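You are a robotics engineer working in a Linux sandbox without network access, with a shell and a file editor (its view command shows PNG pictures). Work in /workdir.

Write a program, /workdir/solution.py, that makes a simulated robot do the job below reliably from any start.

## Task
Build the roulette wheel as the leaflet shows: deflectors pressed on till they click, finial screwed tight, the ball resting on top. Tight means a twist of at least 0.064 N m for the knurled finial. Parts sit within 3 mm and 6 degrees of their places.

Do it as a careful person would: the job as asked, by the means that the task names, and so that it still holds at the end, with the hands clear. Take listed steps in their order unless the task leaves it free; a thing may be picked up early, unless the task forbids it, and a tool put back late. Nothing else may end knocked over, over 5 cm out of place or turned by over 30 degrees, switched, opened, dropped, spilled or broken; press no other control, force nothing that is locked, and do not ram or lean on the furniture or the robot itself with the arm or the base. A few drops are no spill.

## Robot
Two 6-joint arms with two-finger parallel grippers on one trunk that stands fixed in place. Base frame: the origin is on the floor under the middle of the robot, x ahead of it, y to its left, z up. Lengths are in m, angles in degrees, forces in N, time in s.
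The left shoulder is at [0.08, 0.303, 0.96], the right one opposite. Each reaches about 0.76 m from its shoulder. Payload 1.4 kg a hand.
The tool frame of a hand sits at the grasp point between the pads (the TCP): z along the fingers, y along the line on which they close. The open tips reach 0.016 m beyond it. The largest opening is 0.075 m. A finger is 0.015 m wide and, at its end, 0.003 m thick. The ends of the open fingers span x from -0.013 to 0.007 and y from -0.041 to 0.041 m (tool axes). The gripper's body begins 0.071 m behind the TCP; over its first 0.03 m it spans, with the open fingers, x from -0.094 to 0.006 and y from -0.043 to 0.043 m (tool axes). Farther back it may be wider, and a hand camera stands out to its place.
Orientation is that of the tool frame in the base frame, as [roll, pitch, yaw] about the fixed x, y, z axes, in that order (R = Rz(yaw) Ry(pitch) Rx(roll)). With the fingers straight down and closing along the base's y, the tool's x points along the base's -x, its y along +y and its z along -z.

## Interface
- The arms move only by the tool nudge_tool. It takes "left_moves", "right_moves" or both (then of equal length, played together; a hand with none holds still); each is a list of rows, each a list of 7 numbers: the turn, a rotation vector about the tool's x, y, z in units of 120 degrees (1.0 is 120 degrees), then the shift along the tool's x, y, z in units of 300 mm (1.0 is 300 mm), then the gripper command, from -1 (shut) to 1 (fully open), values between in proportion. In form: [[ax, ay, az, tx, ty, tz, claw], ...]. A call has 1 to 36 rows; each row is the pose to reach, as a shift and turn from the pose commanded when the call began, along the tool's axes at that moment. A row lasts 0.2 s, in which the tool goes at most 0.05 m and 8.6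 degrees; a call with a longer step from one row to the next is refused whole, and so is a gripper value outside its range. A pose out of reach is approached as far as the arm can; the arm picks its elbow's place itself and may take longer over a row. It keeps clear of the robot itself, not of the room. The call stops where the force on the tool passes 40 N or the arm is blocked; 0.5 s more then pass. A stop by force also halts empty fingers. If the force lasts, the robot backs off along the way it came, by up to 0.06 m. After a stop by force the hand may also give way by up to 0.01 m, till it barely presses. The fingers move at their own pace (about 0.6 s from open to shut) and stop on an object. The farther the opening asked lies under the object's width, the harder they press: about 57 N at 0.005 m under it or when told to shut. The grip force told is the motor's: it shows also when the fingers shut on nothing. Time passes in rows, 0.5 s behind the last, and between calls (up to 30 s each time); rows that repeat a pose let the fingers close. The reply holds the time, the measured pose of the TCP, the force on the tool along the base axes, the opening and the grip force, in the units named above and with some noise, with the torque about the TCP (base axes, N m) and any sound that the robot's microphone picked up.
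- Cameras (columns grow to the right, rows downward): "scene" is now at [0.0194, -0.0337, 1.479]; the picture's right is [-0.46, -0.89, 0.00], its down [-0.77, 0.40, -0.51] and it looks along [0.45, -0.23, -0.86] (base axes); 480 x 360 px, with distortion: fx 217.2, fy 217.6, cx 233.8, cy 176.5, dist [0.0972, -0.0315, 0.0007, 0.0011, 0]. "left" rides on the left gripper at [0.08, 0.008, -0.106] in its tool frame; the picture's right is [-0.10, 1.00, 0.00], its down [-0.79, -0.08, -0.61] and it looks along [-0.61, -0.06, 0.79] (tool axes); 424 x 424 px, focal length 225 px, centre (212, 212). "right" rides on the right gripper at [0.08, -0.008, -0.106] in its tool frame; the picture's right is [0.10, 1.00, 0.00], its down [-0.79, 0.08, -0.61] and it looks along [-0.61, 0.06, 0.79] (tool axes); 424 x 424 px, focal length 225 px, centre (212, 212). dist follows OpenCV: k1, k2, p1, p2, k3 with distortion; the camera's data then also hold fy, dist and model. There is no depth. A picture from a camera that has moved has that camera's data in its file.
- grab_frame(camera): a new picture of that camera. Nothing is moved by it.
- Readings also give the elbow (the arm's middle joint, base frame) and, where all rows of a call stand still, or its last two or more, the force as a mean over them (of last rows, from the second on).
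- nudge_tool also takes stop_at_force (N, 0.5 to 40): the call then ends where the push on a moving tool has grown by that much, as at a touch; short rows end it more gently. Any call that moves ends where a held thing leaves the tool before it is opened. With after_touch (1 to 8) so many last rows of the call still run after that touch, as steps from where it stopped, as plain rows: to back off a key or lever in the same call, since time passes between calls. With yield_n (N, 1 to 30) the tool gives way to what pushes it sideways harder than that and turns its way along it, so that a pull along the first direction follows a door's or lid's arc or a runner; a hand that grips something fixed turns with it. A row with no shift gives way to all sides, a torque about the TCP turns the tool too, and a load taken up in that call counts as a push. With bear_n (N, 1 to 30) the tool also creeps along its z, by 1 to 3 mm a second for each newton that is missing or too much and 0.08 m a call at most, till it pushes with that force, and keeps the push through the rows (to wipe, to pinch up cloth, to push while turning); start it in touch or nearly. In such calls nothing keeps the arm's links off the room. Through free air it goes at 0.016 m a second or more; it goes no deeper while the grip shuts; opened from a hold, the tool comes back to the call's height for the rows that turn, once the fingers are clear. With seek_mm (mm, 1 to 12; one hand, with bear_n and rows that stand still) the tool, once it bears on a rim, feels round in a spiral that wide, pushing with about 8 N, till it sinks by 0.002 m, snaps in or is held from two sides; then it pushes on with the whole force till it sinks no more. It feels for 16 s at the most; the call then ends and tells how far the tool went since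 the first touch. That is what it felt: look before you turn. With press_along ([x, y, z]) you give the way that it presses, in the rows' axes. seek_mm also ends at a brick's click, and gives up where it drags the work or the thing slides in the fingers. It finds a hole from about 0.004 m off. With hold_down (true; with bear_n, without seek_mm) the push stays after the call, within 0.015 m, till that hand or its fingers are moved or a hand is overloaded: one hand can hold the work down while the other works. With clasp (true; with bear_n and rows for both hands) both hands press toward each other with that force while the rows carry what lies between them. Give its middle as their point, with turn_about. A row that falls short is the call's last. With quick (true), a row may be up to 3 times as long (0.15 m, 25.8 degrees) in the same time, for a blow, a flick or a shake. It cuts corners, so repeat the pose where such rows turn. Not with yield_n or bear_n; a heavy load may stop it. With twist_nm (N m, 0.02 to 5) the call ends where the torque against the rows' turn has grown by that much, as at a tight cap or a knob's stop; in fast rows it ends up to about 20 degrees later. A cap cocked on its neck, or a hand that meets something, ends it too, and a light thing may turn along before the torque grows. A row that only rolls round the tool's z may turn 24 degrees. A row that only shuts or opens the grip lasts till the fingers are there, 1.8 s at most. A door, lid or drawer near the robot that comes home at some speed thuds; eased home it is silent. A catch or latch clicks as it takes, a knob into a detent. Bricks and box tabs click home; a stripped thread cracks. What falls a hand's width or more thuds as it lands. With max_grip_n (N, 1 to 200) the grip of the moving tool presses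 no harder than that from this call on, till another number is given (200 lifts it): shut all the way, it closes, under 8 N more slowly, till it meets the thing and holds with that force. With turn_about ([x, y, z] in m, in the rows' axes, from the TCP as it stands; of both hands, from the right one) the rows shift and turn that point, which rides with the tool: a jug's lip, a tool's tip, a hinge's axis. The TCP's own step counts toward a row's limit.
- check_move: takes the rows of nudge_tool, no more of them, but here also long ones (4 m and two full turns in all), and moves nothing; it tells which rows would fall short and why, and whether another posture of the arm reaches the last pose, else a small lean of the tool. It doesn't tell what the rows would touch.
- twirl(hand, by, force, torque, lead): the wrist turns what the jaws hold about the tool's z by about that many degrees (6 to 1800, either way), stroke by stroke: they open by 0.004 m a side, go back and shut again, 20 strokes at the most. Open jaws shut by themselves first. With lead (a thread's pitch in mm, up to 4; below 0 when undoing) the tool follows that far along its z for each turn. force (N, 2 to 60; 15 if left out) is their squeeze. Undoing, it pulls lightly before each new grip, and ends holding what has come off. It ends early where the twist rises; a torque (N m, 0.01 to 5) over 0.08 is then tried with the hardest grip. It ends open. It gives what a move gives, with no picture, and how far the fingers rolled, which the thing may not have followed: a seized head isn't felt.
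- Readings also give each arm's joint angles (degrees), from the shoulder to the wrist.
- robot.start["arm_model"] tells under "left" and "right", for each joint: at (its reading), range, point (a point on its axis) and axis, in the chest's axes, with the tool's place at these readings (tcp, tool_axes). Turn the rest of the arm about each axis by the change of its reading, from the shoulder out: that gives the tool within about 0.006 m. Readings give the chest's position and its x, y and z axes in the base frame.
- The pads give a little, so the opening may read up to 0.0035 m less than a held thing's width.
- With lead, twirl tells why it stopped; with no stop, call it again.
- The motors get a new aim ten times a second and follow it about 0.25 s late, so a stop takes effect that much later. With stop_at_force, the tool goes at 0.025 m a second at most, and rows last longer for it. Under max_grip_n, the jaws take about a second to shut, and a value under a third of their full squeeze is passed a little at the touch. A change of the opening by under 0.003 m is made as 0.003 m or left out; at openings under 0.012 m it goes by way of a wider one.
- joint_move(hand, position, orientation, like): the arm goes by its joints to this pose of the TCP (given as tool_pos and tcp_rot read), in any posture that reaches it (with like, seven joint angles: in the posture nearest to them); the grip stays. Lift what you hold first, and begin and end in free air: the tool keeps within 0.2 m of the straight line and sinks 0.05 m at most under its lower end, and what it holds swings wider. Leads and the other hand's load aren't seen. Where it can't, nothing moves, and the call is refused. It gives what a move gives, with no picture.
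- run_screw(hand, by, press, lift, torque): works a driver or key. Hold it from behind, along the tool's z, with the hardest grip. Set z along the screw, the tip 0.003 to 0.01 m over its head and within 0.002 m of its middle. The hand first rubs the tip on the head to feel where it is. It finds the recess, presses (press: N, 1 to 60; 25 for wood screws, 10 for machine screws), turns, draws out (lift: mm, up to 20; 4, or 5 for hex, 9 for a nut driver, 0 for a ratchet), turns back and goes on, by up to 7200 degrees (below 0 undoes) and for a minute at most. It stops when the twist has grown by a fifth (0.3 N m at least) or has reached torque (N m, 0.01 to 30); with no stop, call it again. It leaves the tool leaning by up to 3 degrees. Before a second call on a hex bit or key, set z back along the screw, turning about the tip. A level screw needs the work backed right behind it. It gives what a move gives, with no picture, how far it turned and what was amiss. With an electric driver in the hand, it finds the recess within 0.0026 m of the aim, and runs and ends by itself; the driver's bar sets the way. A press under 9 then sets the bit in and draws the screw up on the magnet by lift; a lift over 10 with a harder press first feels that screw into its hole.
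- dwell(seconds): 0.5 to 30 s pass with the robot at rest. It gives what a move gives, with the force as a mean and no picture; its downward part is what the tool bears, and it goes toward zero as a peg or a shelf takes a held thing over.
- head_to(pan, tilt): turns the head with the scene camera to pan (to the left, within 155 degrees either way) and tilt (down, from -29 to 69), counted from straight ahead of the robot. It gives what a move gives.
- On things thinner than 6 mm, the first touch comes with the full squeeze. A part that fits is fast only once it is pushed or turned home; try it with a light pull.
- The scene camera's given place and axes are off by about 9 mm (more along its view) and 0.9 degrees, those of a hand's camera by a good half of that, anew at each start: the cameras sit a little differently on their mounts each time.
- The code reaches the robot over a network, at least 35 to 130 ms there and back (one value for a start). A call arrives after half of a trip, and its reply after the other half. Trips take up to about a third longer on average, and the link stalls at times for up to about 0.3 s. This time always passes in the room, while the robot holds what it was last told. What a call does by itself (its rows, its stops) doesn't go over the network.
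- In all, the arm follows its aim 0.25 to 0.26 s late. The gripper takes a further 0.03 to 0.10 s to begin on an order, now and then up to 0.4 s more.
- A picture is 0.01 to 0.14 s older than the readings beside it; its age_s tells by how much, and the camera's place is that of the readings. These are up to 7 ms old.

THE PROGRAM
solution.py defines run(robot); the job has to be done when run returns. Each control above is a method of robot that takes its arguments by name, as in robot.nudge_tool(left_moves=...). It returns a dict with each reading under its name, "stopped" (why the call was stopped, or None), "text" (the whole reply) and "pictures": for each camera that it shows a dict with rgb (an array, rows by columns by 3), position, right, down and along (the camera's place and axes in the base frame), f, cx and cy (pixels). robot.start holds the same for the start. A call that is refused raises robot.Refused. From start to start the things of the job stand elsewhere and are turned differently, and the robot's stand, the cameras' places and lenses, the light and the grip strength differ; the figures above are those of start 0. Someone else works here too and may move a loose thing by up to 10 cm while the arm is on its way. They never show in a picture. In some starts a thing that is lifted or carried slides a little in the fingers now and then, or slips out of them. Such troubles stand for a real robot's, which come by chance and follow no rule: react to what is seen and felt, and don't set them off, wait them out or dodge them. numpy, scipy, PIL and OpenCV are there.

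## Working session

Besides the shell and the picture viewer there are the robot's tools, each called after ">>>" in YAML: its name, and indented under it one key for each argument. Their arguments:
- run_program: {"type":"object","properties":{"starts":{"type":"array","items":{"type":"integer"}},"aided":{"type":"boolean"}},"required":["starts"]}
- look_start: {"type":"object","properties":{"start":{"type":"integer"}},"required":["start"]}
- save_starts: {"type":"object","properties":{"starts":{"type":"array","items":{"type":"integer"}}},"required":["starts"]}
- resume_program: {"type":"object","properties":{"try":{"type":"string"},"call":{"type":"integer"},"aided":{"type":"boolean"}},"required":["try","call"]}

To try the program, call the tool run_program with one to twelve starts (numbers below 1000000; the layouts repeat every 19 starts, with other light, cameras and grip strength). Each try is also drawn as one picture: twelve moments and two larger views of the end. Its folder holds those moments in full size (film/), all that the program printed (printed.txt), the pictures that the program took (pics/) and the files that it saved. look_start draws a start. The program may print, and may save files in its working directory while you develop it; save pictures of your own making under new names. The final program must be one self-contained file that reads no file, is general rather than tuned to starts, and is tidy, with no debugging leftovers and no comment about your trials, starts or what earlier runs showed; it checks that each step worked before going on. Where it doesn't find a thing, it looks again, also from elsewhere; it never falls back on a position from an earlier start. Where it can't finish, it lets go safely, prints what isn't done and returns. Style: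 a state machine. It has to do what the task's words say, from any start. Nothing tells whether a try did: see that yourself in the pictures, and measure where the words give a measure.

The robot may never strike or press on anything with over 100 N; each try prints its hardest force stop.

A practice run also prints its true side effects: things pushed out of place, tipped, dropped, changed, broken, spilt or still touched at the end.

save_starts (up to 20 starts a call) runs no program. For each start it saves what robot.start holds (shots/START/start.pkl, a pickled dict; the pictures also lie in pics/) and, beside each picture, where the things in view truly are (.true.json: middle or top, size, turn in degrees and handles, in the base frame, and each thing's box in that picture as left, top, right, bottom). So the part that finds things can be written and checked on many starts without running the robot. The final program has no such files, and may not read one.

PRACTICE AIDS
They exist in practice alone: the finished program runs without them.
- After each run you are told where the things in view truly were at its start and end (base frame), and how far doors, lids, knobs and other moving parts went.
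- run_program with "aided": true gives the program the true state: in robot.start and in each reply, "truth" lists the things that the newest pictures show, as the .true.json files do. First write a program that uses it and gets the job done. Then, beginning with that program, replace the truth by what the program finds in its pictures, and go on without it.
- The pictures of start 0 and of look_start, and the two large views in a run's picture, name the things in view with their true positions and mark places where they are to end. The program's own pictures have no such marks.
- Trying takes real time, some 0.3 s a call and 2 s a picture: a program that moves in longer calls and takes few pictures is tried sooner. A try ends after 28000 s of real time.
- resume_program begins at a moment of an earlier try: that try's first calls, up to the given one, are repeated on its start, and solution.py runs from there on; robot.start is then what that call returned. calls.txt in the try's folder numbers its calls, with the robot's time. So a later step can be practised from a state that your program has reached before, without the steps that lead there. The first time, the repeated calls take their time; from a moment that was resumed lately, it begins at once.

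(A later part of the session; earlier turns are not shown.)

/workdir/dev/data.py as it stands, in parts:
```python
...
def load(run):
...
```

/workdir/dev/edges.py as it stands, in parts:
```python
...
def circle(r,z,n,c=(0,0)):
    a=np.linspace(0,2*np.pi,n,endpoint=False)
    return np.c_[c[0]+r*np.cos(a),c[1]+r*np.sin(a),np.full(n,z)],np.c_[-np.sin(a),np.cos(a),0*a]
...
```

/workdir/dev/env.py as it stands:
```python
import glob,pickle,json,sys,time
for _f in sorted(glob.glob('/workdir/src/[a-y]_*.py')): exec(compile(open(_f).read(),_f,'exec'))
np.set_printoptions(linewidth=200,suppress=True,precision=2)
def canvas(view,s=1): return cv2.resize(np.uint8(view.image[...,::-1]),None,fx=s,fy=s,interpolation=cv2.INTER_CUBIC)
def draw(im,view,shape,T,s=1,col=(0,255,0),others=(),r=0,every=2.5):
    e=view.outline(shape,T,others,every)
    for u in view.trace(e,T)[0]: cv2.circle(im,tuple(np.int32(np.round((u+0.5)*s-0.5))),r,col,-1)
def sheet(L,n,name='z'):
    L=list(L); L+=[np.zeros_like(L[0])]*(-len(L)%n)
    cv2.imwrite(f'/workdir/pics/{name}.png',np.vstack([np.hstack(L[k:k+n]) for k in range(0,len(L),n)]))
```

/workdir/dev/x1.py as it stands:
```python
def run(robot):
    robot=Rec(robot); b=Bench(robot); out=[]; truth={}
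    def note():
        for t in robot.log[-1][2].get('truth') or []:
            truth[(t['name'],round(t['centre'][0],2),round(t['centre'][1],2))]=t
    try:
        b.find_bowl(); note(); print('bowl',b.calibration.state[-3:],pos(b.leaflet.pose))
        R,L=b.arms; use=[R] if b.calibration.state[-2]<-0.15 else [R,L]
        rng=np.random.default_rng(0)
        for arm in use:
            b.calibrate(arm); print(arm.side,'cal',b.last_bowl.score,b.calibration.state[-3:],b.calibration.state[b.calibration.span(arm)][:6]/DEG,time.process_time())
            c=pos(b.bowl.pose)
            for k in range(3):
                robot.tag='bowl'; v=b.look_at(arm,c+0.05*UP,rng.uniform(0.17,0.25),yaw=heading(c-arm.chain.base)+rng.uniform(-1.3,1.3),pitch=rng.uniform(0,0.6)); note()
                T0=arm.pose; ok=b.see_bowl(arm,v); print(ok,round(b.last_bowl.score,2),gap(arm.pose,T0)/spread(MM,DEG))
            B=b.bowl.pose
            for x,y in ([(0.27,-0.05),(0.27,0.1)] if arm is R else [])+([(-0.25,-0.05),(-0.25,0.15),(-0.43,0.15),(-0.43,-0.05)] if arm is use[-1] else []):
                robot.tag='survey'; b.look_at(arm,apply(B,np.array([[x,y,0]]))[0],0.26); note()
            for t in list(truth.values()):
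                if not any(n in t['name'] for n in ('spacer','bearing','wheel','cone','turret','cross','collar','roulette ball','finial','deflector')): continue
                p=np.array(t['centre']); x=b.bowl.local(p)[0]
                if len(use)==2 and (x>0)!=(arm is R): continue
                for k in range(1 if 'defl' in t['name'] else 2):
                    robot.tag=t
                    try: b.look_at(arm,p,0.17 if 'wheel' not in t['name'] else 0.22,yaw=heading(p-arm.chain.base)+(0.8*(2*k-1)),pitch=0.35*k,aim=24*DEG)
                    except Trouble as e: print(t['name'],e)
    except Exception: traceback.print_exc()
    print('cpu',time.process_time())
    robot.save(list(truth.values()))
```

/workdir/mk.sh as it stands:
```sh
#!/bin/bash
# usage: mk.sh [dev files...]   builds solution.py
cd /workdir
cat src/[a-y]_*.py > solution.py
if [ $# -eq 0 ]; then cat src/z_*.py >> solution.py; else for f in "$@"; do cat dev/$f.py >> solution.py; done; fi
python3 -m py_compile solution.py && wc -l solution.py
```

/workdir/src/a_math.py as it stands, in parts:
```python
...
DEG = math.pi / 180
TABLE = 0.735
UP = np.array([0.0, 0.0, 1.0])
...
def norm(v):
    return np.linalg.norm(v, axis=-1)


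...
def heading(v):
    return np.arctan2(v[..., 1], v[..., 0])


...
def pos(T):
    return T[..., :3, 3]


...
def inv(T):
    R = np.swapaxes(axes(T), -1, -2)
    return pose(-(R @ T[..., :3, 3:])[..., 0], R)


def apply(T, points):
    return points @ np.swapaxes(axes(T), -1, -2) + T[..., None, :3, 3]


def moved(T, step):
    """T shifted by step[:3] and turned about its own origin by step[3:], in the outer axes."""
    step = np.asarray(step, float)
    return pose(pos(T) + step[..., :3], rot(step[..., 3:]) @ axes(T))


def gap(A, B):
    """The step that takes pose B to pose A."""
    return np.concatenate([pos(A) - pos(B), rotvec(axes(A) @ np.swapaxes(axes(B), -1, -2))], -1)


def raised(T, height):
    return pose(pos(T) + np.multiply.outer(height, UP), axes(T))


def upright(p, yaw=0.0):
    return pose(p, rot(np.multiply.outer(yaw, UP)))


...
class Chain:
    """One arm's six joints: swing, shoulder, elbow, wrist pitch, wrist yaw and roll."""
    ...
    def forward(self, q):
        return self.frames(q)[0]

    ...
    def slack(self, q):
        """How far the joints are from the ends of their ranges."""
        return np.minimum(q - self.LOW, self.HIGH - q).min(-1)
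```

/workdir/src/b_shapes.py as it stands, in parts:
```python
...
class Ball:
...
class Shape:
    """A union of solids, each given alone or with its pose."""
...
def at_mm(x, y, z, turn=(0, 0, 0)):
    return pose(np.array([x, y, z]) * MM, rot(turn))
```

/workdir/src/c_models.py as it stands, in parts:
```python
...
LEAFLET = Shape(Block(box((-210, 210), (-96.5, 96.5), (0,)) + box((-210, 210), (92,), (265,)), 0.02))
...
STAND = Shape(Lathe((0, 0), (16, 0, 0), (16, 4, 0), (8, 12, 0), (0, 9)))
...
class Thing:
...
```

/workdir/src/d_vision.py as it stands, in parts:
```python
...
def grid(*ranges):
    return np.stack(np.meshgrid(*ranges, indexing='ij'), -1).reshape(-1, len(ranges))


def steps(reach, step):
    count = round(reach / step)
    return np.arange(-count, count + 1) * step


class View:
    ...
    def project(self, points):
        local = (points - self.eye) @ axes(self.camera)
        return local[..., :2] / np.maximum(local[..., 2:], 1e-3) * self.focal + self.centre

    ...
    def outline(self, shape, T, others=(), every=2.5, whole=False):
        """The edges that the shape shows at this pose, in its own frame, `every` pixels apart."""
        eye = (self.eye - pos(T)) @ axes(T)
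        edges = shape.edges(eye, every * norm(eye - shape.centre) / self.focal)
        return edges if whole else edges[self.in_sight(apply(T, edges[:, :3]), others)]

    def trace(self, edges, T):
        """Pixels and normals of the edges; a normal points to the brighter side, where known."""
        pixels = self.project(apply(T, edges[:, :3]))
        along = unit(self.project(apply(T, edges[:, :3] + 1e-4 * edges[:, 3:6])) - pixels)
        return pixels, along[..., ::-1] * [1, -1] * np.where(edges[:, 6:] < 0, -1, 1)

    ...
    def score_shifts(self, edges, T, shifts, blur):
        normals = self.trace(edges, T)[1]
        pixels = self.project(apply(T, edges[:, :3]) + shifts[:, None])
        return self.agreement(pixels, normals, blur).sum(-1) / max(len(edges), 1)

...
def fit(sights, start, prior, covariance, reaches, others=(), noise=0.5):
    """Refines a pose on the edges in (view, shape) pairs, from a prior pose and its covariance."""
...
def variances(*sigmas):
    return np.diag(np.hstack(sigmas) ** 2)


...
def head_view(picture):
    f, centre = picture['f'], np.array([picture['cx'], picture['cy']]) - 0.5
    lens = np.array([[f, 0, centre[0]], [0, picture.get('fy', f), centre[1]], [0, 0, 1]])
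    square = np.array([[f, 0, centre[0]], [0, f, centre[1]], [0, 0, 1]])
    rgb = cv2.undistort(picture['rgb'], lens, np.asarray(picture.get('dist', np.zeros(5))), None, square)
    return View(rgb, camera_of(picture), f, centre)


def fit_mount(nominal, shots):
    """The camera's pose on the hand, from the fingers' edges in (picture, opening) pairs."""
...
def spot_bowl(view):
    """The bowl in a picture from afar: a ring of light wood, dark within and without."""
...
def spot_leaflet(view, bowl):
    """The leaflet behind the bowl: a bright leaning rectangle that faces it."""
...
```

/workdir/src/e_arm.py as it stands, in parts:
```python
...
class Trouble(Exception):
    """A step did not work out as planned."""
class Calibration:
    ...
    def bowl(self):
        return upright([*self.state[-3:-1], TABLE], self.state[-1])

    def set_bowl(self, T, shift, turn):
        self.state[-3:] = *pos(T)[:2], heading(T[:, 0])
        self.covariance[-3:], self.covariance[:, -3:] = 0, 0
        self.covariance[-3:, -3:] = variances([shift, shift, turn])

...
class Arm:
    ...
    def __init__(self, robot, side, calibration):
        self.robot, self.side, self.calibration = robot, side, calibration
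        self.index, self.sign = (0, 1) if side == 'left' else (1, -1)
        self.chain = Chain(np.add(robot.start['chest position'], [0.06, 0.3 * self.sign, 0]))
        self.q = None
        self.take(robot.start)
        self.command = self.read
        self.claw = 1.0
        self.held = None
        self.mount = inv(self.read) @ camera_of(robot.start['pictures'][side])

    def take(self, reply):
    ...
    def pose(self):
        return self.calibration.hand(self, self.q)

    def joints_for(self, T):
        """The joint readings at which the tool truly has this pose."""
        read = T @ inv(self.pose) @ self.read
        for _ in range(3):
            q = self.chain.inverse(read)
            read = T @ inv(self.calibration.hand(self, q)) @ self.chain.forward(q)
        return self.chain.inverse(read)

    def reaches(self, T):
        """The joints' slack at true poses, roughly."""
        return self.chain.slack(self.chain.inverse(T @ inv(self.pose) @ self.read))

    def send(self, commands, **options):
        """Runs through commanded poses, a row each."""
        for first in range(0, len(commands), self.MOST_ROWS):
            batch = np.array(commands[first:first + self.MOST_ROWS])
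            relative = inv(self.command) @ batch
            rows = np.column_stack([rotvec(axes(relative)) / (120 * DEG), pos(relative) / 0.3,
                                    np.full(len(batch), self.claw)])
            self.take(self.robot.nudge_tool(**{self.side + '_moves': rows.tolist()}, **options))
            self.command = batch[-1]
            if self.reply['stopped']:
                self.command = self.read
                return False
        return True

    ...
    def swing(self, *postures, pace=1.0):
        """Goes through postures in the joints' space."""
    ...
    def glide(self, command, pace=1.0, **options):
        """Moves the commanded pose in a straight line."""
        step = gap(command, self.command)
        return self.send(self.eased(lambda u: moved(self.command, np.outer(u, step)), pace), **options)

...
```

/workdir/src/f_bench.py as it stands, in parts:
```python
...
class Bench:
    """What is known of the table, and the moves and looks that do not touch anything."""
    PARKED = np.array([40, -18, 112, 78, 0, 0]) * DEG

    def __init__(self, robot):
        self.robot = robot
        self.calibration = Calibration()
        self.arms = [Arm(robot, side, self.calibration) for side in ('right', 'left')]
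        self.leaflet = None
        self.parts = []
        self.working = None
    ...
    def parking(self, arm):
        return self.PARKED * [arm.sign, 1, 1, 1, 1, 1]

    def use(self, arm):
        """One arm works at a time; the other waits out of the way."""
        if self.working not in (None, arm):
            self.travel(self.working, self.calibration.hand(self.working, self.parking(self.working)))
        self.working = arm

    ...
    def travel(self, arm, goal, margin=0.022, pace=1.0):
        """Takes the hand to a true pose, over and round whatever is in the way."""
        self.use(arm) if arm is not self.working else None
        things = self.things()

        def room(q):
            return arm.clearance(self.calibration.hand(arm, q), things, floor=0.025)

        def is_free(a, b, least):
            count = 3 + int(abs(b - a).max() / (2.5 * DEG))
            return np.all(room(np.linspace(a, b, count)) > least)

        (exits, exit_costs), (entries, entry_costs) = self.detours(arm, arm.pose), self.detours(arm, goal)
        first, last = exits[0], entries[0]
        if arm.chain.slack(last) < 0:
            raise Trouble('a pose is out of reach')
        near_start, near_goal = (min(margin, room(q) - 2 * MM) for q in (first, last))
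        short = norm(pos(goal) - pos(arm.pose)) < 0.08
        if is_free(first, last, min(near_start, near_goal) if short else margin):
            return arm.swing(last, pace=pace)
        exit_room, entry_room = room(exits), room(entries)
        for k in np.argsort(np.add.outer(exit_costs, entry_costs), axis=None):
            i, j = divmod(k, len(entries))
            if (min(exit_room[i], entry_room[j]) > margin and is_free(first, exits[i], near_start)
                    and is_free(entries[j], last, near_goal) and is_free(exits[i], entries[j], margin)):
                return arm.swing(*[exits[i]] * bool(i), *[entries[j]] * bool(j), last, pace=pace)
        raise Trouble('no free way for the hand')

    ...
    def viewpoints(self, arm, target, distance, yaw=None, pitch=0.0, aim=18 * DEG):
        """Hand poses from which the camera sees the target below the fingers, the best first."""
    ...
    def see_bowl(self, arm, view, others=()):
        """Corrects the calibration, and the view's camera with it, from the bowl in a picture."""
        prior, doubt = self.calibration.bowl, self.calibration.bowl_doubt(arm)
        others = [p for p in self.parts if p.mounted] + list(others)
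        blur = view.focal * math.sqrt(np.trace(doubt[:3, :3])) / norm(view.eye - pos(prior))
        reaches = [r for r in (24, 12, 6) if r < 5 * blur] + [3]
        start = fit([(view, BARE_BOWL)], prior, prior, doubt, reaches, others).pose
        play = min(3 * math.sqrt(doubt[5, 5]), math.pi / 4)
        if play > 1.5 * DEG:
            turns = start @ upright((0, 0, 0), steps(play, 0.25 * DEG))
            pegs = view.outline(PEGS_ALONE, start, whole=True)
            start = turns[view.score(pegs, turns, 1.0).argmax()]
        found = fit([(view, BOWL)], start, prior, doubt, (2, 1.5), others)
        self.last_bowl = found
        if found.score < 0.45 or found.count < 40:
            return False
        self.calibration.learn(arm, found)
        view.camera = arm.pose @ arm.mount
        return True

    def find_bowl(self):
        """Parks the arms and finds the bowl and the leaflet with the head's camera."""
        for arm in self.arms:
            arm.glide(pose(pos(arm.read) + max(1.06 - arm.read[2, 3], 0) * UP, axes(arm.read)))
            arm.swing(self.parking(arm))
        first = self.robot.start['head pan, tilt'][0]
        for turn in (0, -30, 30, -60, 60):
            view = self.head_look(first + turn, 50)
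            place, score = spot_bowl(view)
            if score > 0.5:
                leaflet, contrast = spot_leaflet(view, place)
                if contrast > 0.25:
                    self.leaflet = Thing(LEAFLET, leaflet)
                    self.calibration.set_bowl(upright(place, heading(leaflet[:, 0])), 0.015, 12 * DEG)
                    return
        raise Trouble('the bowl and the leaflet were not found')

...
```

View /workdir/pics/z.png

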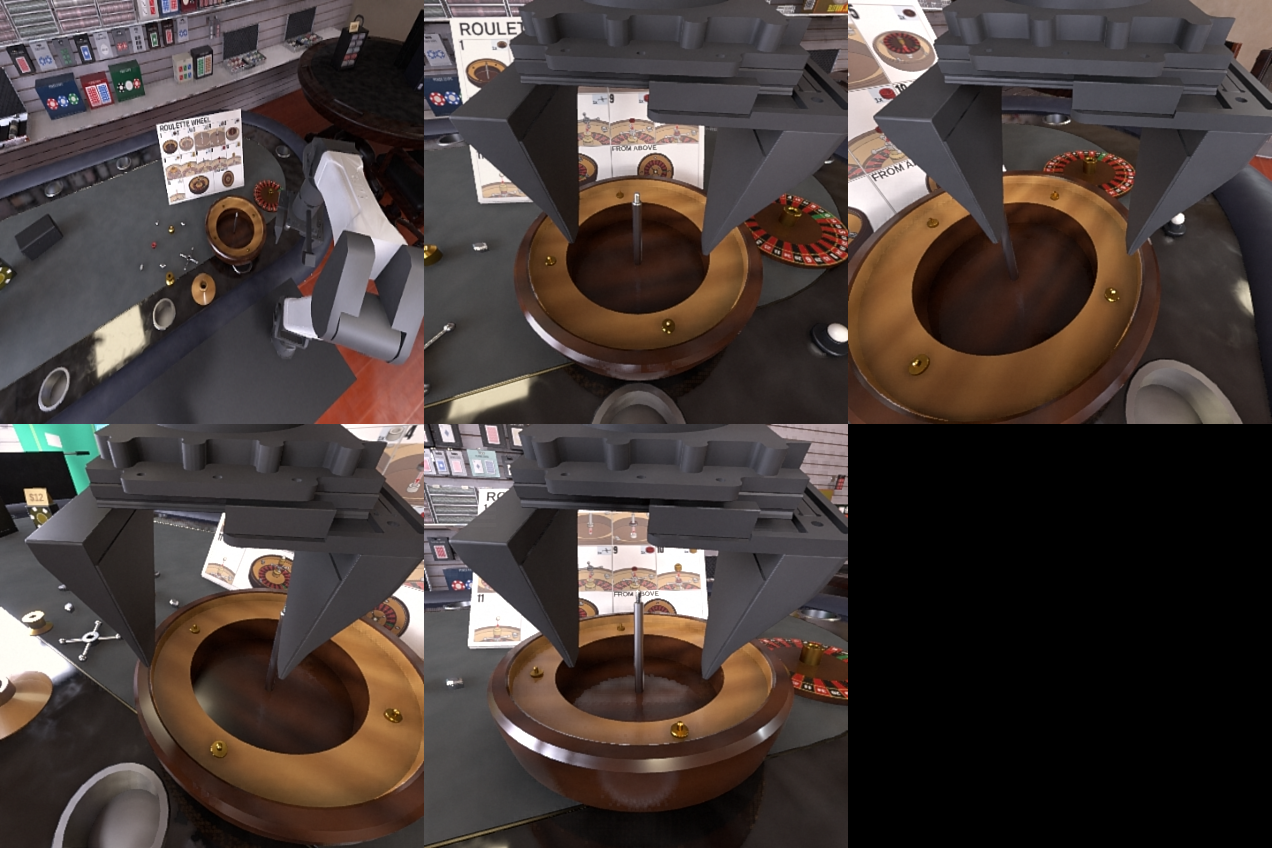

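```bash
cd /workdir/src; python3 - <<'EOF'
s=open('f_bench.py').read()
s=s.replace("""        if found.score < 0.45 or found.count < 40:
            return False
""","""        step = gap(found.pose, prior)
        self.surprise = step @ np.linalg.solve(doubt, step)
        if found.score < 0.45 or found.count < 40 or self.surprise > 45:
            return False
""")
s=s[:s.index("    def find_bowl")]+'''    def park(self):
        """Takes both arms up and aside, before anything is known of the table."""
        for arm in self.arms:
            arm.glide(raised(arm.read, max(1.04 - arm.read[2, 3], 0.001)))
            arm.swing(self.parking(arm))

    def find_bowl(self):
        """Finds the bowl and the leaflet with the head's camera."""
        self.use(None)
        first = self.robot.start['head pan, tilt'][0]
        for turn in (0, -30, 30, -60, 60):
            view = self.head_look(first + turn, 50)
            place, score = spot_bowl(view)
            if score > 0.5:
                leaflet, contrast = spot_leaflet(view, place)
                if contrast > 0.25:
                    self.leaflet = Thing(LEAFLET, leaflet)
                    self.calibration.set_bowl(upright(place, heading(leaflet[:, 0])), 0.015, 12 * DEG)
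                    return
        raise Trouble('the bowl and the leaflet were not found')

    def head_look(self, pan, tilt):
        self.robot.head_to(pan=float(pan), tilt=float(tilt))
        return head_view(self.robot.grab_frame(camera='scene')['pictures']['scene'])

    def calibrate(self, arm):
        """Finds the camera's place on the hand and the arm's errors, from looks into the bowl."""
        self.use(arm)
        centre = pos(self.bowl.pose) + 0.05 * UP
        radial, shots, stands = heading(centre - arm.chain.base), [], []
        for turn, pitch, distance in ((0, 10, 0.27), (-50, 10, 0.24), (50, 10, 0.24), (0, 30, 0.23)):
            goal = next(self.viewpoints(arm, centre, distance, radial + turn * DEG, pitch * DEG), None)
            if goal is not None:
                self.travel(arm, goal)
                shots.append((arm.picture(), arm.opening))
                stands.append(arm.reply)
        arm.mount, score = fit_mount(arm.first_mount, shots)
        before, seen = (self.calibration.state.copy(), self.calibration.covariance.copy()), []
        for (picture, _), reply in zip(shots, stands):
            arm.take(reply)
            seen.append(self.see_bowl(arm, arm.view(picture)))
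            print('cal',arm.side,round(score,2),seen[-1],round(self.last_bowl.score,2),round(self.surprise,1))
        if score < 0.4 or len(seen) < 2 or not all(seen):
            self.calibration.state, self.calibration.covariance = before
            raise Trouble(f'the {arm.side} camera did not see the bowl where it was')
        self.calibrated.add(arm)
'''
s=s.replace("np.array([40, -18, 112, 78, 0, 0])","np.array([55, -20, 100, 80, 0, 0])")
s=s.replace("        self.use(arm) if arm is not self.working else None\n","        self.use(arm)\n")
open('f_bench.py','w').write(s)
s=open('e_arm.py').read()
s=s.replace("        self.mount = inv(","        self.mount = self.first_mount = inv(")
open('e_arm.py','w').write(s)
s=open('../dev/x1.py').read()
s=s.replace("b.find_bowl(); note();","b.park(); b.find_bowl(); note();")
s=s.replace("            b.calibrate(arm); print","""            try: b.calibrate(arm)
            except Trouble as e: print(e); b.find_bowl(); b.calibrate(arm)
            print""")
open('../dev/x1.py','w').write(s)
EOF
python3 - <<'EOF'
exec(open('/workdir/dev/env.py').read())
c=Chain([0.06,-0.3,0.96]); T=c.forward(Bench.PARKED*[-1,1,1,1,1,1]); print(T)
EOF
/workdir/mk.sh rec x1
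```

```text
[[-0.54  0.82  0.2   0.18]
 [ 0.77  0.57 -0.28 -0.47]
 [-0.34  0.   -0.94  1.07]
 [ 0.    0.    0.    1.  ]]
1030 solution.py
```

>>> run_program:
  starts: [0,2,8,12]
  aided: true

```text
start 0: the program ran to its end; ended at 145 s after 76 calls; force stops 0; side effects: none; picture: runs/011_start0/film.png
truly, at the start (base frame, m): roulette bowl middle [0.434, -0.383, 0.797], turned -90.0 degrees; white spacer middle [0.35, -0.636, 0.741], turned 166.0 degrees; ball bearing middle [0.315, -0.682, 0.74], turned -172.0 degrees; numbered wheel middle [0.505, -0.65, 0.752], turned -94.0 degrees; wooden cone middle [0.319, -0.162, 0.749], turned -94.0 degrees; brass turret middle [0.41, -0.05, 0.747], turned 104.0 degrees; cross handle middle [0.44, -0.15, 0.74], turned 177.0 degrees; red collar middle [0.562, -0.026, 0.738], turned -53.0 degrees; roulette ball middle [0.35, -0.57, 0.753], turned -119.0 degrees; knurled finial middle [0.581, -0.119, 0.747], turned -111.0 degrees; diamond deflector middle [0.468, -0.038, 0.74], turned 63.0 degrees; diamond deflector middle [0.504, 0.044, 0.74], turned 151.0 degrees; ball stand middle [0.35, -0.57, 0.741], turned -119.0 degrees; brown chip carrier middle [0.556, 0.67, 0.87], turned -60.0 degrees
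truly, at the end (base frame, m): roulette bowl middle [0.434, -0.383, 0.797], turned -90.0 degrees; white spacer middle [0.35, -0.636, 0.741], turned 166.0 degrees; ball bearing middle [0.315, -0.682, 0.74], turned -172.0 degrees; numbered wheel middle [0.505, -0.65, 0.752], turned -94.0 degrees; wooden cone middle [0.319, -0.162, 0.749], turned -94.0 degrees; brass turret middle [0.41, -0.05, 0.747], turned 104.0 degrees; cross handle middle [0.44, -0.15, 0.74], turned 177.0 degrees; red collar middle [0.562, -0.026, 0.738], turned -53.0 degrees; knurled finial middle [0.581, -0.119, 0.747], turned -111.0 degrees; diamond deflector middle [0.468, -0.038, 0.74], turned 63.0 degrees; diamond deflector middle [0.649, -0.068, 0.74], turned 177.0 degrees; diamond deflector middle [0.504, 0.044, 0.74], turned 151.0 degrees; diamond deflector middle [0.583, -0.184, 0.74], turned -116.0 degrees; roulette leaflet middle [0.755, -0.378, 0.868], turned -103.0 degrees
bowl [ 0.43 -0.39 -1.8 ] [ 0.71 -0.38  0.73]
cal right 1.13 True 1.39 4.9
cal right 1.13 True 1.36 0.5
cal right 1.13 True 1.29 1.5
cal right 1.13 True 1.31 1.4
right cal 1.3096084527332477 [ 0.43 -0.38 -1.56] [-0.32 -0.2   0.21  0.68  0.43  5.83] 1.556283332
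True 1.37 [ 0.03  1.07  0.   -0.    0.08 -0.1 ]
True 1.25 [-0.07  0.3  -0.48 -0.12 -0.07  0.26]
True 1.3 [-0.82 -0.82  0.18 -0.09  0.08 -0.25]
cpu 3.418325343

start 2: the program ran to its end; ended at 160 s after 85 calls; force stops 0; side effects: none; picture: runs/011_start2/film.png
truly, at the start (base frame, m): roulette bowl middle [0.535, 0.002, 0.797], turned -45.0 degrees; white spacer middle [0.703, -0.256, 0.741], turned 141.0 degrees; ball bearing middle [0.602, -0.245, 0.74], turned 100.0 degrees; numbered wheel middle [0.789, -0.128, 0.752], turned -52.0 degrees; wooden cone middle [0.316, 0.107, 0.749], turned -19.0 degrees; brass turret middle [0.508, 0.237, 0.747], turned -134.0 degrees; cross handle middle [0.447, 0.208, 0.74], turned -48.0 degrees; red collar middle [0.393, 0.105, 0.738], turned -134.0 degrees; roulette ball middle [0.672, -0.194, 0.753], turned -46.0 degrees; knurled finial middle [0.272, 0.349, 0.747], turned -32.0 degrees; diamond deflector middle [0.389, 0.294, 0.74], turned 169.0 degrees; diamond deflector middle [0.406, 0.15, 0.74], turned 99.0 degrees; diamond deflector middle [0.287, 0.235, 0.74], turned -167.0 degrees; diamond deflector middle [0.353, 0.249, 0.74], turned 111.0 degrees; roulette leaflet middle [0.68, 0.302, 0.868], turned -47.0 degrees
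truly, at the end (base frame, m): roulette bowl middle [0.535, 0.002, 0.797], turned -45.0 degrees; ball bearing middle [0.602, -0.245, 0.74], turned 100.0 degrees; numbered wheel middle [0.789, -0.128, 0.752], turned -52.0 degrees; wooden cone middle [0.316, 0.107, 0.749], turned -19.0 degrees; cross handle middle [0.447, 0.208, 0.74], turned -48.0 degrees; red collar middle [0.393, 0.105, 0.738], turned -134.0 degrees; knurled finial middle [0.272, 0.349, 0.747], turned -32.0 degrees; diamond deflector middle [0.389, 0.294, 0.74], turned 169.0 degrees; diamond deflector middle [0.406, 0.15, 0.74], turned 99.0 degrees; diamond deflector middle [0.287, 0.235, 0.74], turned -167.0 degrees; diamond deflector middle [0.353, 0.249, 0.74], turned 111.0 degrees; roulette leaflet middle [0.68, 0.302, 0.868], turned -47.0 degrees
bowl [ 0.55 -0.01 -0.8 ] [0.66 0.26 0.74]
cal right 1.02 True 1.32 7.4
cal right 1.02 True 1.31 2.0
cal right 1.02 True 1.26 2.8
cal right 1.02 True 1.23 1.8
right cal 1.2256412403911991 [ 0.54  0.   -0.8 ] [-1.14 -0.04  0.14  1.07  1.24  5.75] 1.639460849
True 1.28 [ 0.54 -0.39 -0.67 -0.03  0.09  0.06]
True 1.11 [ 0.26  0.04  0.14 -0.13 -0.09  0.24]
True 1.26 [ 0.11 -0.93 -0.33 -0.07 -0.01 -0.13]
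white spacer a pose is out of reach
numbered wheel a pose is out of reach
roulette ball a pose is out of reach
cal left 0.91 True 1.26 0.4
cal left 0.91 True 1.14 1.7
cal left 0.91 True 1.28 2.0
cal left 0.91 True 1.28 2.5
left cal 1.280247652490947 [ 0.54  0.   -0.8 ] [-0.14 -0.42  0.1  -1.03  0.12  0.12] 3.346299677
True 1.28 [-0.33  0.17 -0.17  0.02  0.14 -0.13]
True 1.2 [-0.04 -0.26 -1.2   0.01  0.1  -0.11]
True 1.34 [-0.11 -0.77  0.38 -0.23 -0.08  0.05]
cpu 4.572118154

start 8: the program ran to its end; ended at 145 s after 74 calls; force stops 0; side effects: none; picture: runs/011_start8/film.png
truly, at the start (base frame, m): roulette bowl middle [0.425, -0.33, 0.797], turned -90.0 degrees; white spacer middle [0.314, -0.624, 0.741], turned 161.0 degrees; ball bearing middle [0.322, -0.503, 0.74], turned 180.0 degrees; numbered wheel middle [0.526, -0.684, 0.752], turned -3.0 degrees; wooden cone middle [0.364, -0.064, 0.749], turned -120.0 degrees; brass turret middle [0.505, 0.145, 0.754], turned -130.0 degrees; cross handle middle [0.482, 0.142, 0.74], turned -163.0 degrees; red collar middle [0.551, -0.038, 0.738], turned 138.0 degrees; roulette ball middle [0.374, -0.513, 0.753], turned -61.0 degrees; knurled finial middle [0.464, -0.119, 0.747], turned -117.0 degrees; diamond deflector middle [0.548, -0.084, 0.74], turned -164.0 degrees; diamond deflector middle [0.507, 0.007, 0.74], turned -85.0 degrees; ball stand middle [0.374, -0.513, 0.741], turned -61.0 degrees; roulette leaflet middle [0.738, -0.345, 0.868], turned -86.0 degrees
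truly, at the end (base frame, m): roulette bowl middle [0.425, -0.33, 0.797], turned -90.0 degrees; white spacer middle [0.352, -0.706, 0.741], turned 155.0 degrees; ball bearing middle [0.322, -0.503, 0.74], turned 180.0 degrees; numbered wheel middle [0.526, -0.684, 0.752], turned -3.0 degrees; wooden cone middle [0.364, -0.064, 0.749], turned -120.0 degrees; brass turret middle [0.505, 0.145, 0.754], turned -130.0 degrees; cross handle middle [0.482, 0.142, 0.74], turned -163.0 degrees; red collar middle [0.551, -0.038, 0.738], turned 138.0 degrees; knurled finial middle [0.464, -0.119, 0.747], turned -117.0 degrees; diamond deflector middle [0.548, -0.084, 0.74], turned -164.0 degrees; diamond deflector middle [0.59, -0.201, 0.74], turned 108.0 degrees; diamond deflector middle [0.507, 0.007, 0.74], turned -85.0 degrees; roulette leaflet middle [0.738, -0.345, 0.868], turned -86.0 degrees; ball stand middle [0.374, -0.513, 0.741], turned -61.0 degrees
bowl [ 0.43 -0.34 -1.52] [ 0.71 -0.35  0.74]
cal right 1.09 True 1.38 0.9
cal right 1.09 True 1.35 1.1
cal right 1.09 True 1.37 1.9
cal right 1.09 True 1.29 1.3
right cal 1.293383149360002 [ 0.43 -0.33 -1.58] [-0.1  -0.24 -0.19 -0.9  -0.35  2.15] 1.497494779
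True 1.35 [-0.41 -0.15  0.61  0.04  0.11  0.1 ]
True 1.23 [ 0.2  -0.2  -0.77 -0.11 -0.12  0.12]
True 1.24 [-0.52 -1.1   0.63 -0.06  0.09  0.13]
cpu 3.736540353

start 12: the program ran to its end; ended at 143 s after 74 calls; force stops 0; side effects: none; picture: runs/011_start12/film.png
truly, at the start (base frame, m): roulette bowl middle [0.409, -0.33, 0.797], turned -88.0 degrees; white spacer middle [0.332, -0.606, 0.741], turned 21.0 degrees; ball bearing middle [0.252, -0.585, 0.74], turned -14.0 degrees; numbered wheel middle [0.483, -0.623, 0.752], turned -97.0 degrees; wooden cone middle [0.49, -0.049, 0.755], turned 139.0 degrees; brass turret middle [0.467, 0.107, 0.747], turned 163.0 degrees; cross handle middle [0.47, -0.115, 0.741], turned -90.0 degrees; red collar middle [0.374, 0.051, 0.738], turned 105.0 degrees; roulette ball middle [0.323, -0.543, 0.753], turned -85.0 degrees; knurled finial middle [0.286, -0.038, 0.747], turned 12.0 degrees; diamond deflector middle [0.392, -0.148, 0.74], turned -81.0 degrees; diamond deflector middle [0.474, 0.048, 0.74], turned 132.0 degrees; diamond deflector middle [0.417, 0.112, 0.74], turned -119.0 degrees; diamond deflector middle [0.37, -0.063, 0.74], turned 98.0 degrees; ball stand middle [0.323, -0.543, 0.741], turned -85.0 degrees; brown chip carrier middle [0.506, 0.72, 0.87], turned -60.0 degrees
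truly, at the end (base frame, m): roulette bowl middle [0.409, -0.33, 0.797], turned -88.0 degrees; white spacer middle [0.374, -0.523, 0.741], turned 10.0 degrees; ball bearing middle [0.252, -0.585, 0.74], turned -14.0 degrees; numbered wheel middle [0.483, -0.623, 0.752], turned -97.0 degrees; wooden cone middle [0.49, -0.049, 0.755], turned 139.0 degrees; brass turret middle [0.467, 0.107, 0.747], turned 163.0 degrees; cross handle middle [0.47, -0.115, 0.741], turned -90.0 degrees; red collar middle [0.374, 0.051, 0.738], turned 105.0 degrees; knurled finial middle [0.286, -0.038, 0.747], turned 12.0 degrees; diamond deflector middle [0.392, -0.148, 0.74], turned -81.0 degrees; diamond deflector middle [0.474, 0.048, 0.74], turned 132.0 degrees; diamond deflector middle [0.417, 0.112, 0.74], turned -119.0 degrees; diamond deflector middle [0.37, -0.063, 0.74], turned 98.0 degrees; roulette leaflet middle [0.697, -0.283, 0.868], turned -96.0 degrees
bowl [ 0.4  -0.34 -1.67] [ 0.65 -0.28  0.73]
cal right 1.17 True 1.31 1.2
cal right 1.17 True 1.35 0.9
cal right 1.17 True 1.27 1.7
cal right 1.17 True 1.3 3.8
right cal 1.296817065292776 [ 0.4  -0.33 -1.56] [-0.22 -0.55  0.5   1.    0.    0.94] 1.478742017
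True 1.38 [-0.18  0.37 -0.28 -0.04  0.15 -0.24]
True 1.11 [ 0.63 -0.31 -0.92 -0.25 -0.12  0.17]
True 1.27 [-0.37 -0.86  0.33 -0.02  0.12  0.08]
brass turret a pose is out of reach
cpu 3.60173777
```

```bash
cd /workdir; python3 - <<'EOF'
s=open('src/e_arm.py').read()
old=s[s.index("    def reaches"):s.index("    def send")]
s=s.replace(old,'''    def reaches(self, T):
        """The joints' slack at true poses."""
        return self.chain.slack(self.joints_for(T))

''')
open('src/e_arm.py','w').write(s)
EOF
cat > dev/replay.py <<'EOF'
exec(open('/workdir/dev/env.py').read())
class Fake:
    def __init__(s,st): s.start=st
def views_of(run):
    """calibrated hand views of a data run"""
    st,log,truth=pickle.load(open(f'/workdir/runs/{run}/log.pkl','rb'))
    b=Bench(Fake(st)); A={a.side:a for a in b.arms}; out=[]; shots={'left':[],'right':[]}; last=None; items=[]
    for n,kw,r,tag in log:
        if n=='grab_frame':
            c=kw['camera']
            if c=='scene':
                v=head_view(r['pictures'][c]); p,_=spot_bowl(v); T,_=spot_leaflet(v,p); b.leaflet=Thing(LEAFLET,T); b.calibration.set_bowl(upright(p,heading(T[:,0])),0.015,0.2); b.head=v
            else: items.append((c,r['pictures'][c],last,tag,r.get('truth')))
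        else: last=r
    for c,a in A.items():
        I=[i for i in items if i[0]==c]
        if not I: continue
        a.mount,_=fit_mount(a.mount,[(i[1],i[2][c+'_gripper_width']) for i in I[:4]])
        for k,i in enumerate(I):
            a.take(i[2]); v=a.view(i[1]); v.arm=a; v.tag=i[3]; v.truth=i[4]; v.hand=a.pose; v.run=run
            if k<7: b.see_bowl(a,v); v.tag='bowl'
            v.bowl=b.bowl.pose; out.append(v)
    tb=[t for t in truth if 'bowl' in t['name']][0]
    b.W=b.bowl.pose@inv(upright([*tb['centre'][:2],TABLE],tb['yaw']*DEG))
    return b,out,truth
SH={'white spacer':'SPACER','ball bearing':'BEARING','numbered wheel':'WHEEL','wooden cone':'CONE','brass turret':'TURRET','cross handle':'CROSS','red collar':'COLLAR','roulette ball':'BALL','knurled finial':'FINIAL','diamond deflector':'DEFLECTOR','ball stand':'STAND'}
def true_pose(b,t):
    return b.W@upright([*t['centre'][:2],TABLE+(0.010 if t['name']=='roulette ball' else 0)],t['yaw']*DEG)
def crop(v,T,shape,size=200,zoom=None,overlay=True,fn=None):
    c=v.project(apply(T,shape.centre[None]))[0]; r=shape.reach*v.focal/norm(v.eye-pos(T))*1.35
    s=size/(2*r); M=np.array([[-s,0,size/2+s*c[0]],[0,-s,size/2+s*c[1]]])
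    im=cv2.warpAffine(np.uint8(np.clip(255*(v.image[...,::-1]/255)**0.7,0,255)),M,(size,size),flags=cv2.INTER_CUBIC)
    if overlay:
        e=v.outline(shape,T)
        for u in v.trace(e,T)[0]@M[:,:2].T+M[:,2]: cv2.circle(im,tuple(np.int32(np.round(u))),1 if size>220 else 0,(0,255,0),-1)
    return im
def near_fit(v,shape,T,yaw=False):
    e=v.outline(shape,T); sh=grid(steps(0.008,0.0007),steps(0.008,0.0007),[0]); T0=T
    T=moved(T,np.r_[sh[v.score_shifts(e,T,sh,1.0).argmax()],0,0,0])
    return fit([(v,shape)],T,T0,variances([0.01,0.01,0.001,0.004,0.004,0.05]),(2,1.5,1.5))
EOF
cat > dev/t8.py <<'EOF'
exec(open('/workdir/dev/replay.py').read())
V=[]
for run in ('011_start0','011_start2','011_start8','011_start12'):
    b,vs,truth=views_of(run)
    for v in vs:
        if isinstance(v.tag,dict) and v.tag['tilt']==0:
            t=[x for x in v.truth if x['name']==v.tag['name'] and norm(np.subtract(x['centre'],v.tag['centre']))<0.003]
            if t: v.T=true_pose(b,t[0]); v.fields={}; v.arm=None; V.append(v)
pickle.dump(V,open('/workdir/dev/close.pkl','wb'))
L=[]
for name in sys.argv[1:]:
    S=[v for v in V if name in v.tag['name']][:7]; shape=globals()[SH[S[0].tag['name']]]
    R=[crop(v,near_fit(v,shape,v.T).pose,shape,250,overlay=k>=4) for k,v in enumerate(S[::2][:4]+S[::2][:3])]
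    L+=R+[R[0]*0]*(7-len(R))
sheet(L,7)
EOF
python3 dev/t8.py spacer bearing cone turret finial collar
```

```text
(no output)
```

View /workdir/pics/z.png

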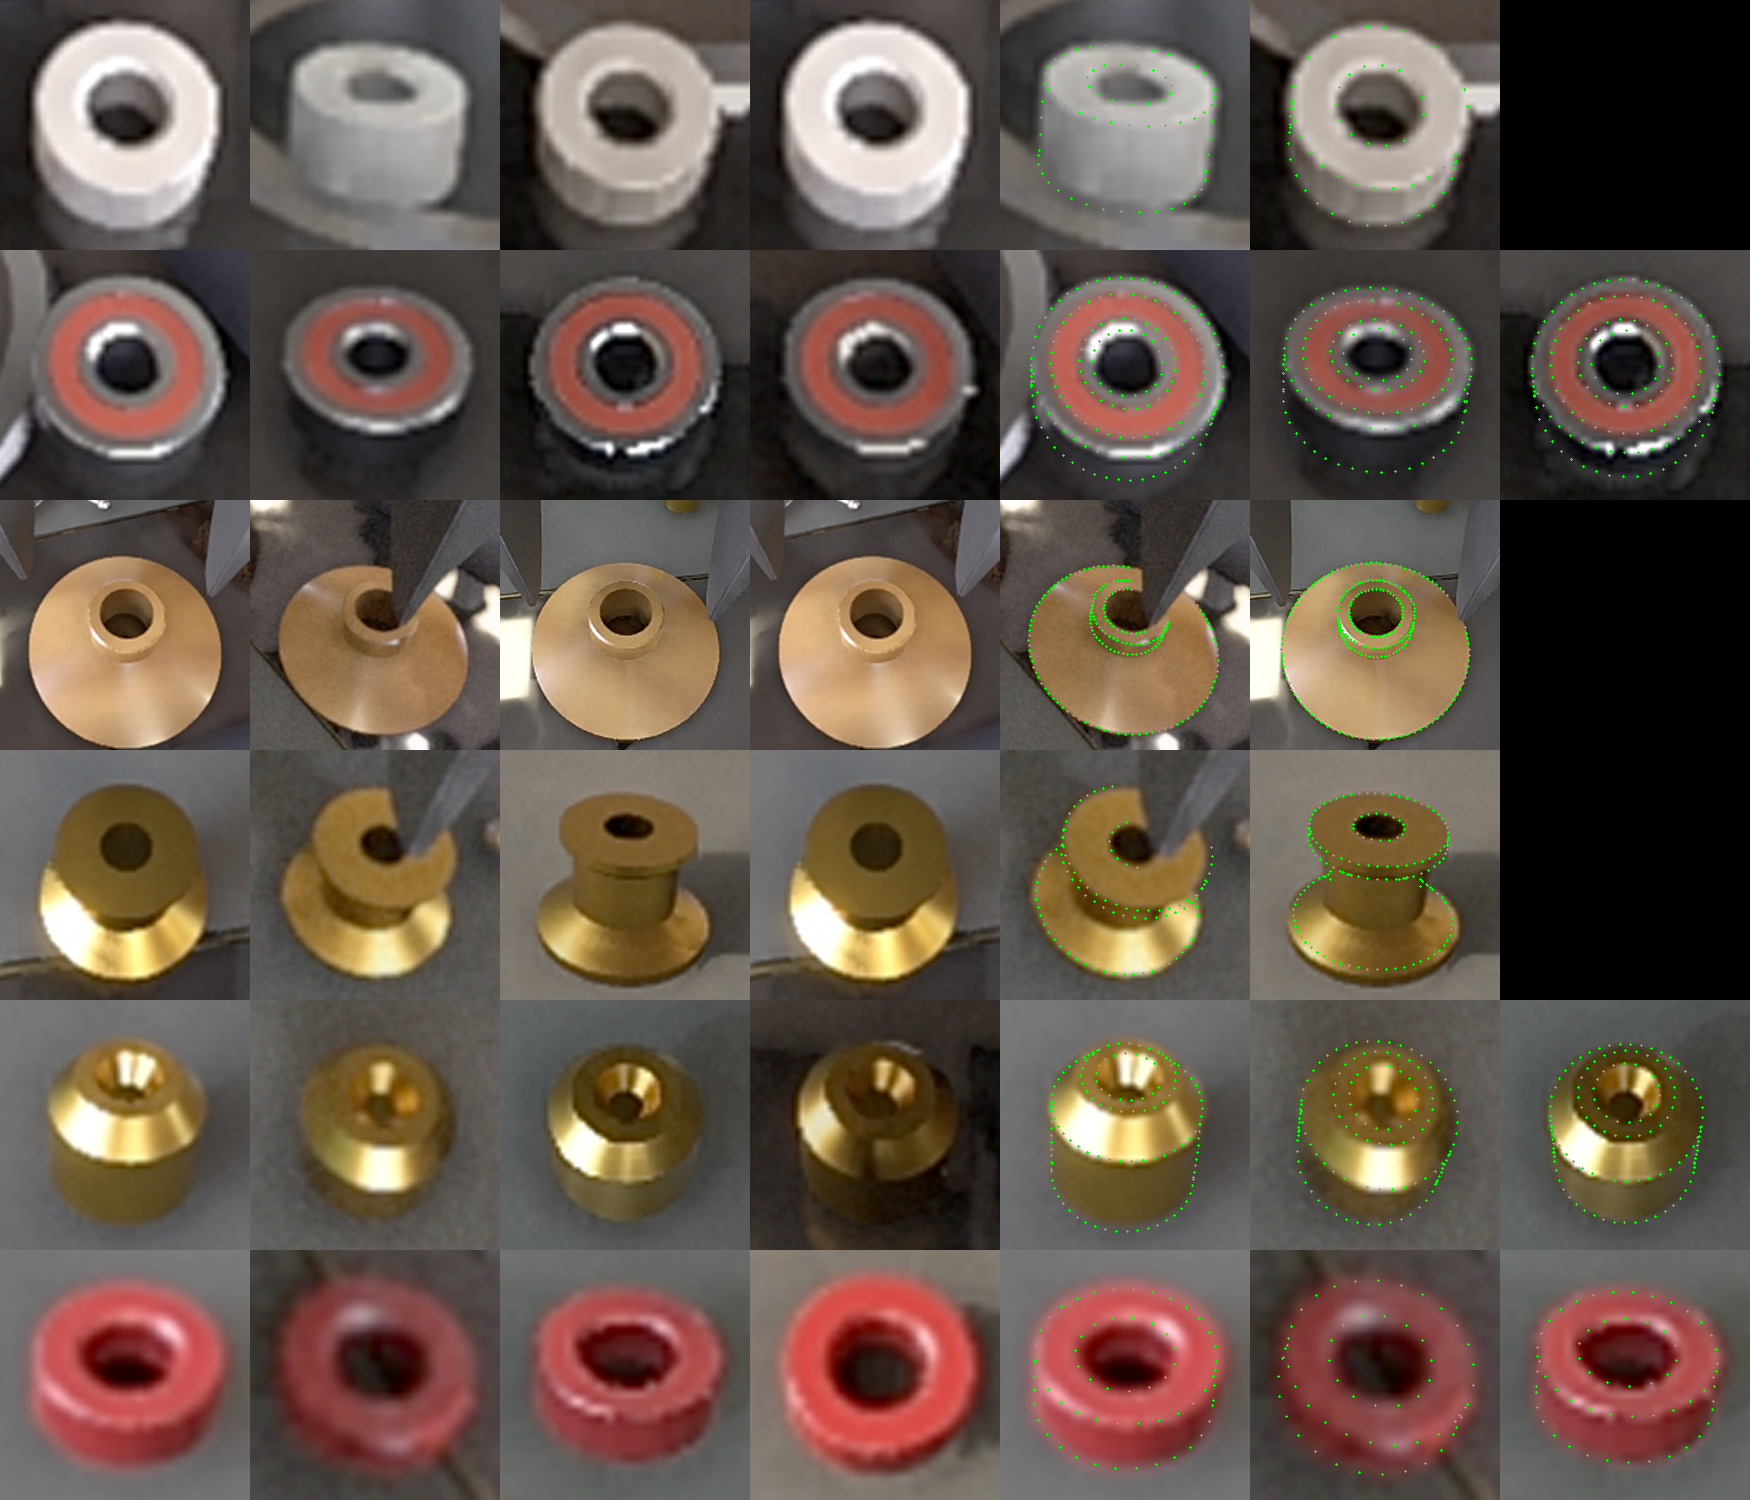

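```bash
cd /workdir; cat > dev/t9.py <<'EOF'
exec(open('/workdir/dev/replay.py').read())
V=pickle.load(open('/workdir/dev/close.pkl','rb')); L=[]
for name,off in (('wheel',0),('cross',0),('roulette ball',0),('defl',0),('defl',4),('defl',8)):
    S=[v for v in V if name in v.tag['name']][off:]; shape=globals()[SH[S[0].tag['name']]]
    if 'ball' in name: shape=Shape((Ball(8,1),at_mm(0,0,8)),(STAND.solids[0][0],at_mm(0,0,-10)))
    if 'defl' not in name: S=S[::2]+S[1::2]
    R=[crop(v,near_fit(v,shape,v.T).pose,shape,250,overlay=k>=4) for k,v in enumerate(S[:4]+S[:3])]
    L+=R+[R[0]*0]*(7-len(R))
sheet(L,7)
EOF
python3 dev/t9.py
```

```text
(no output)
```

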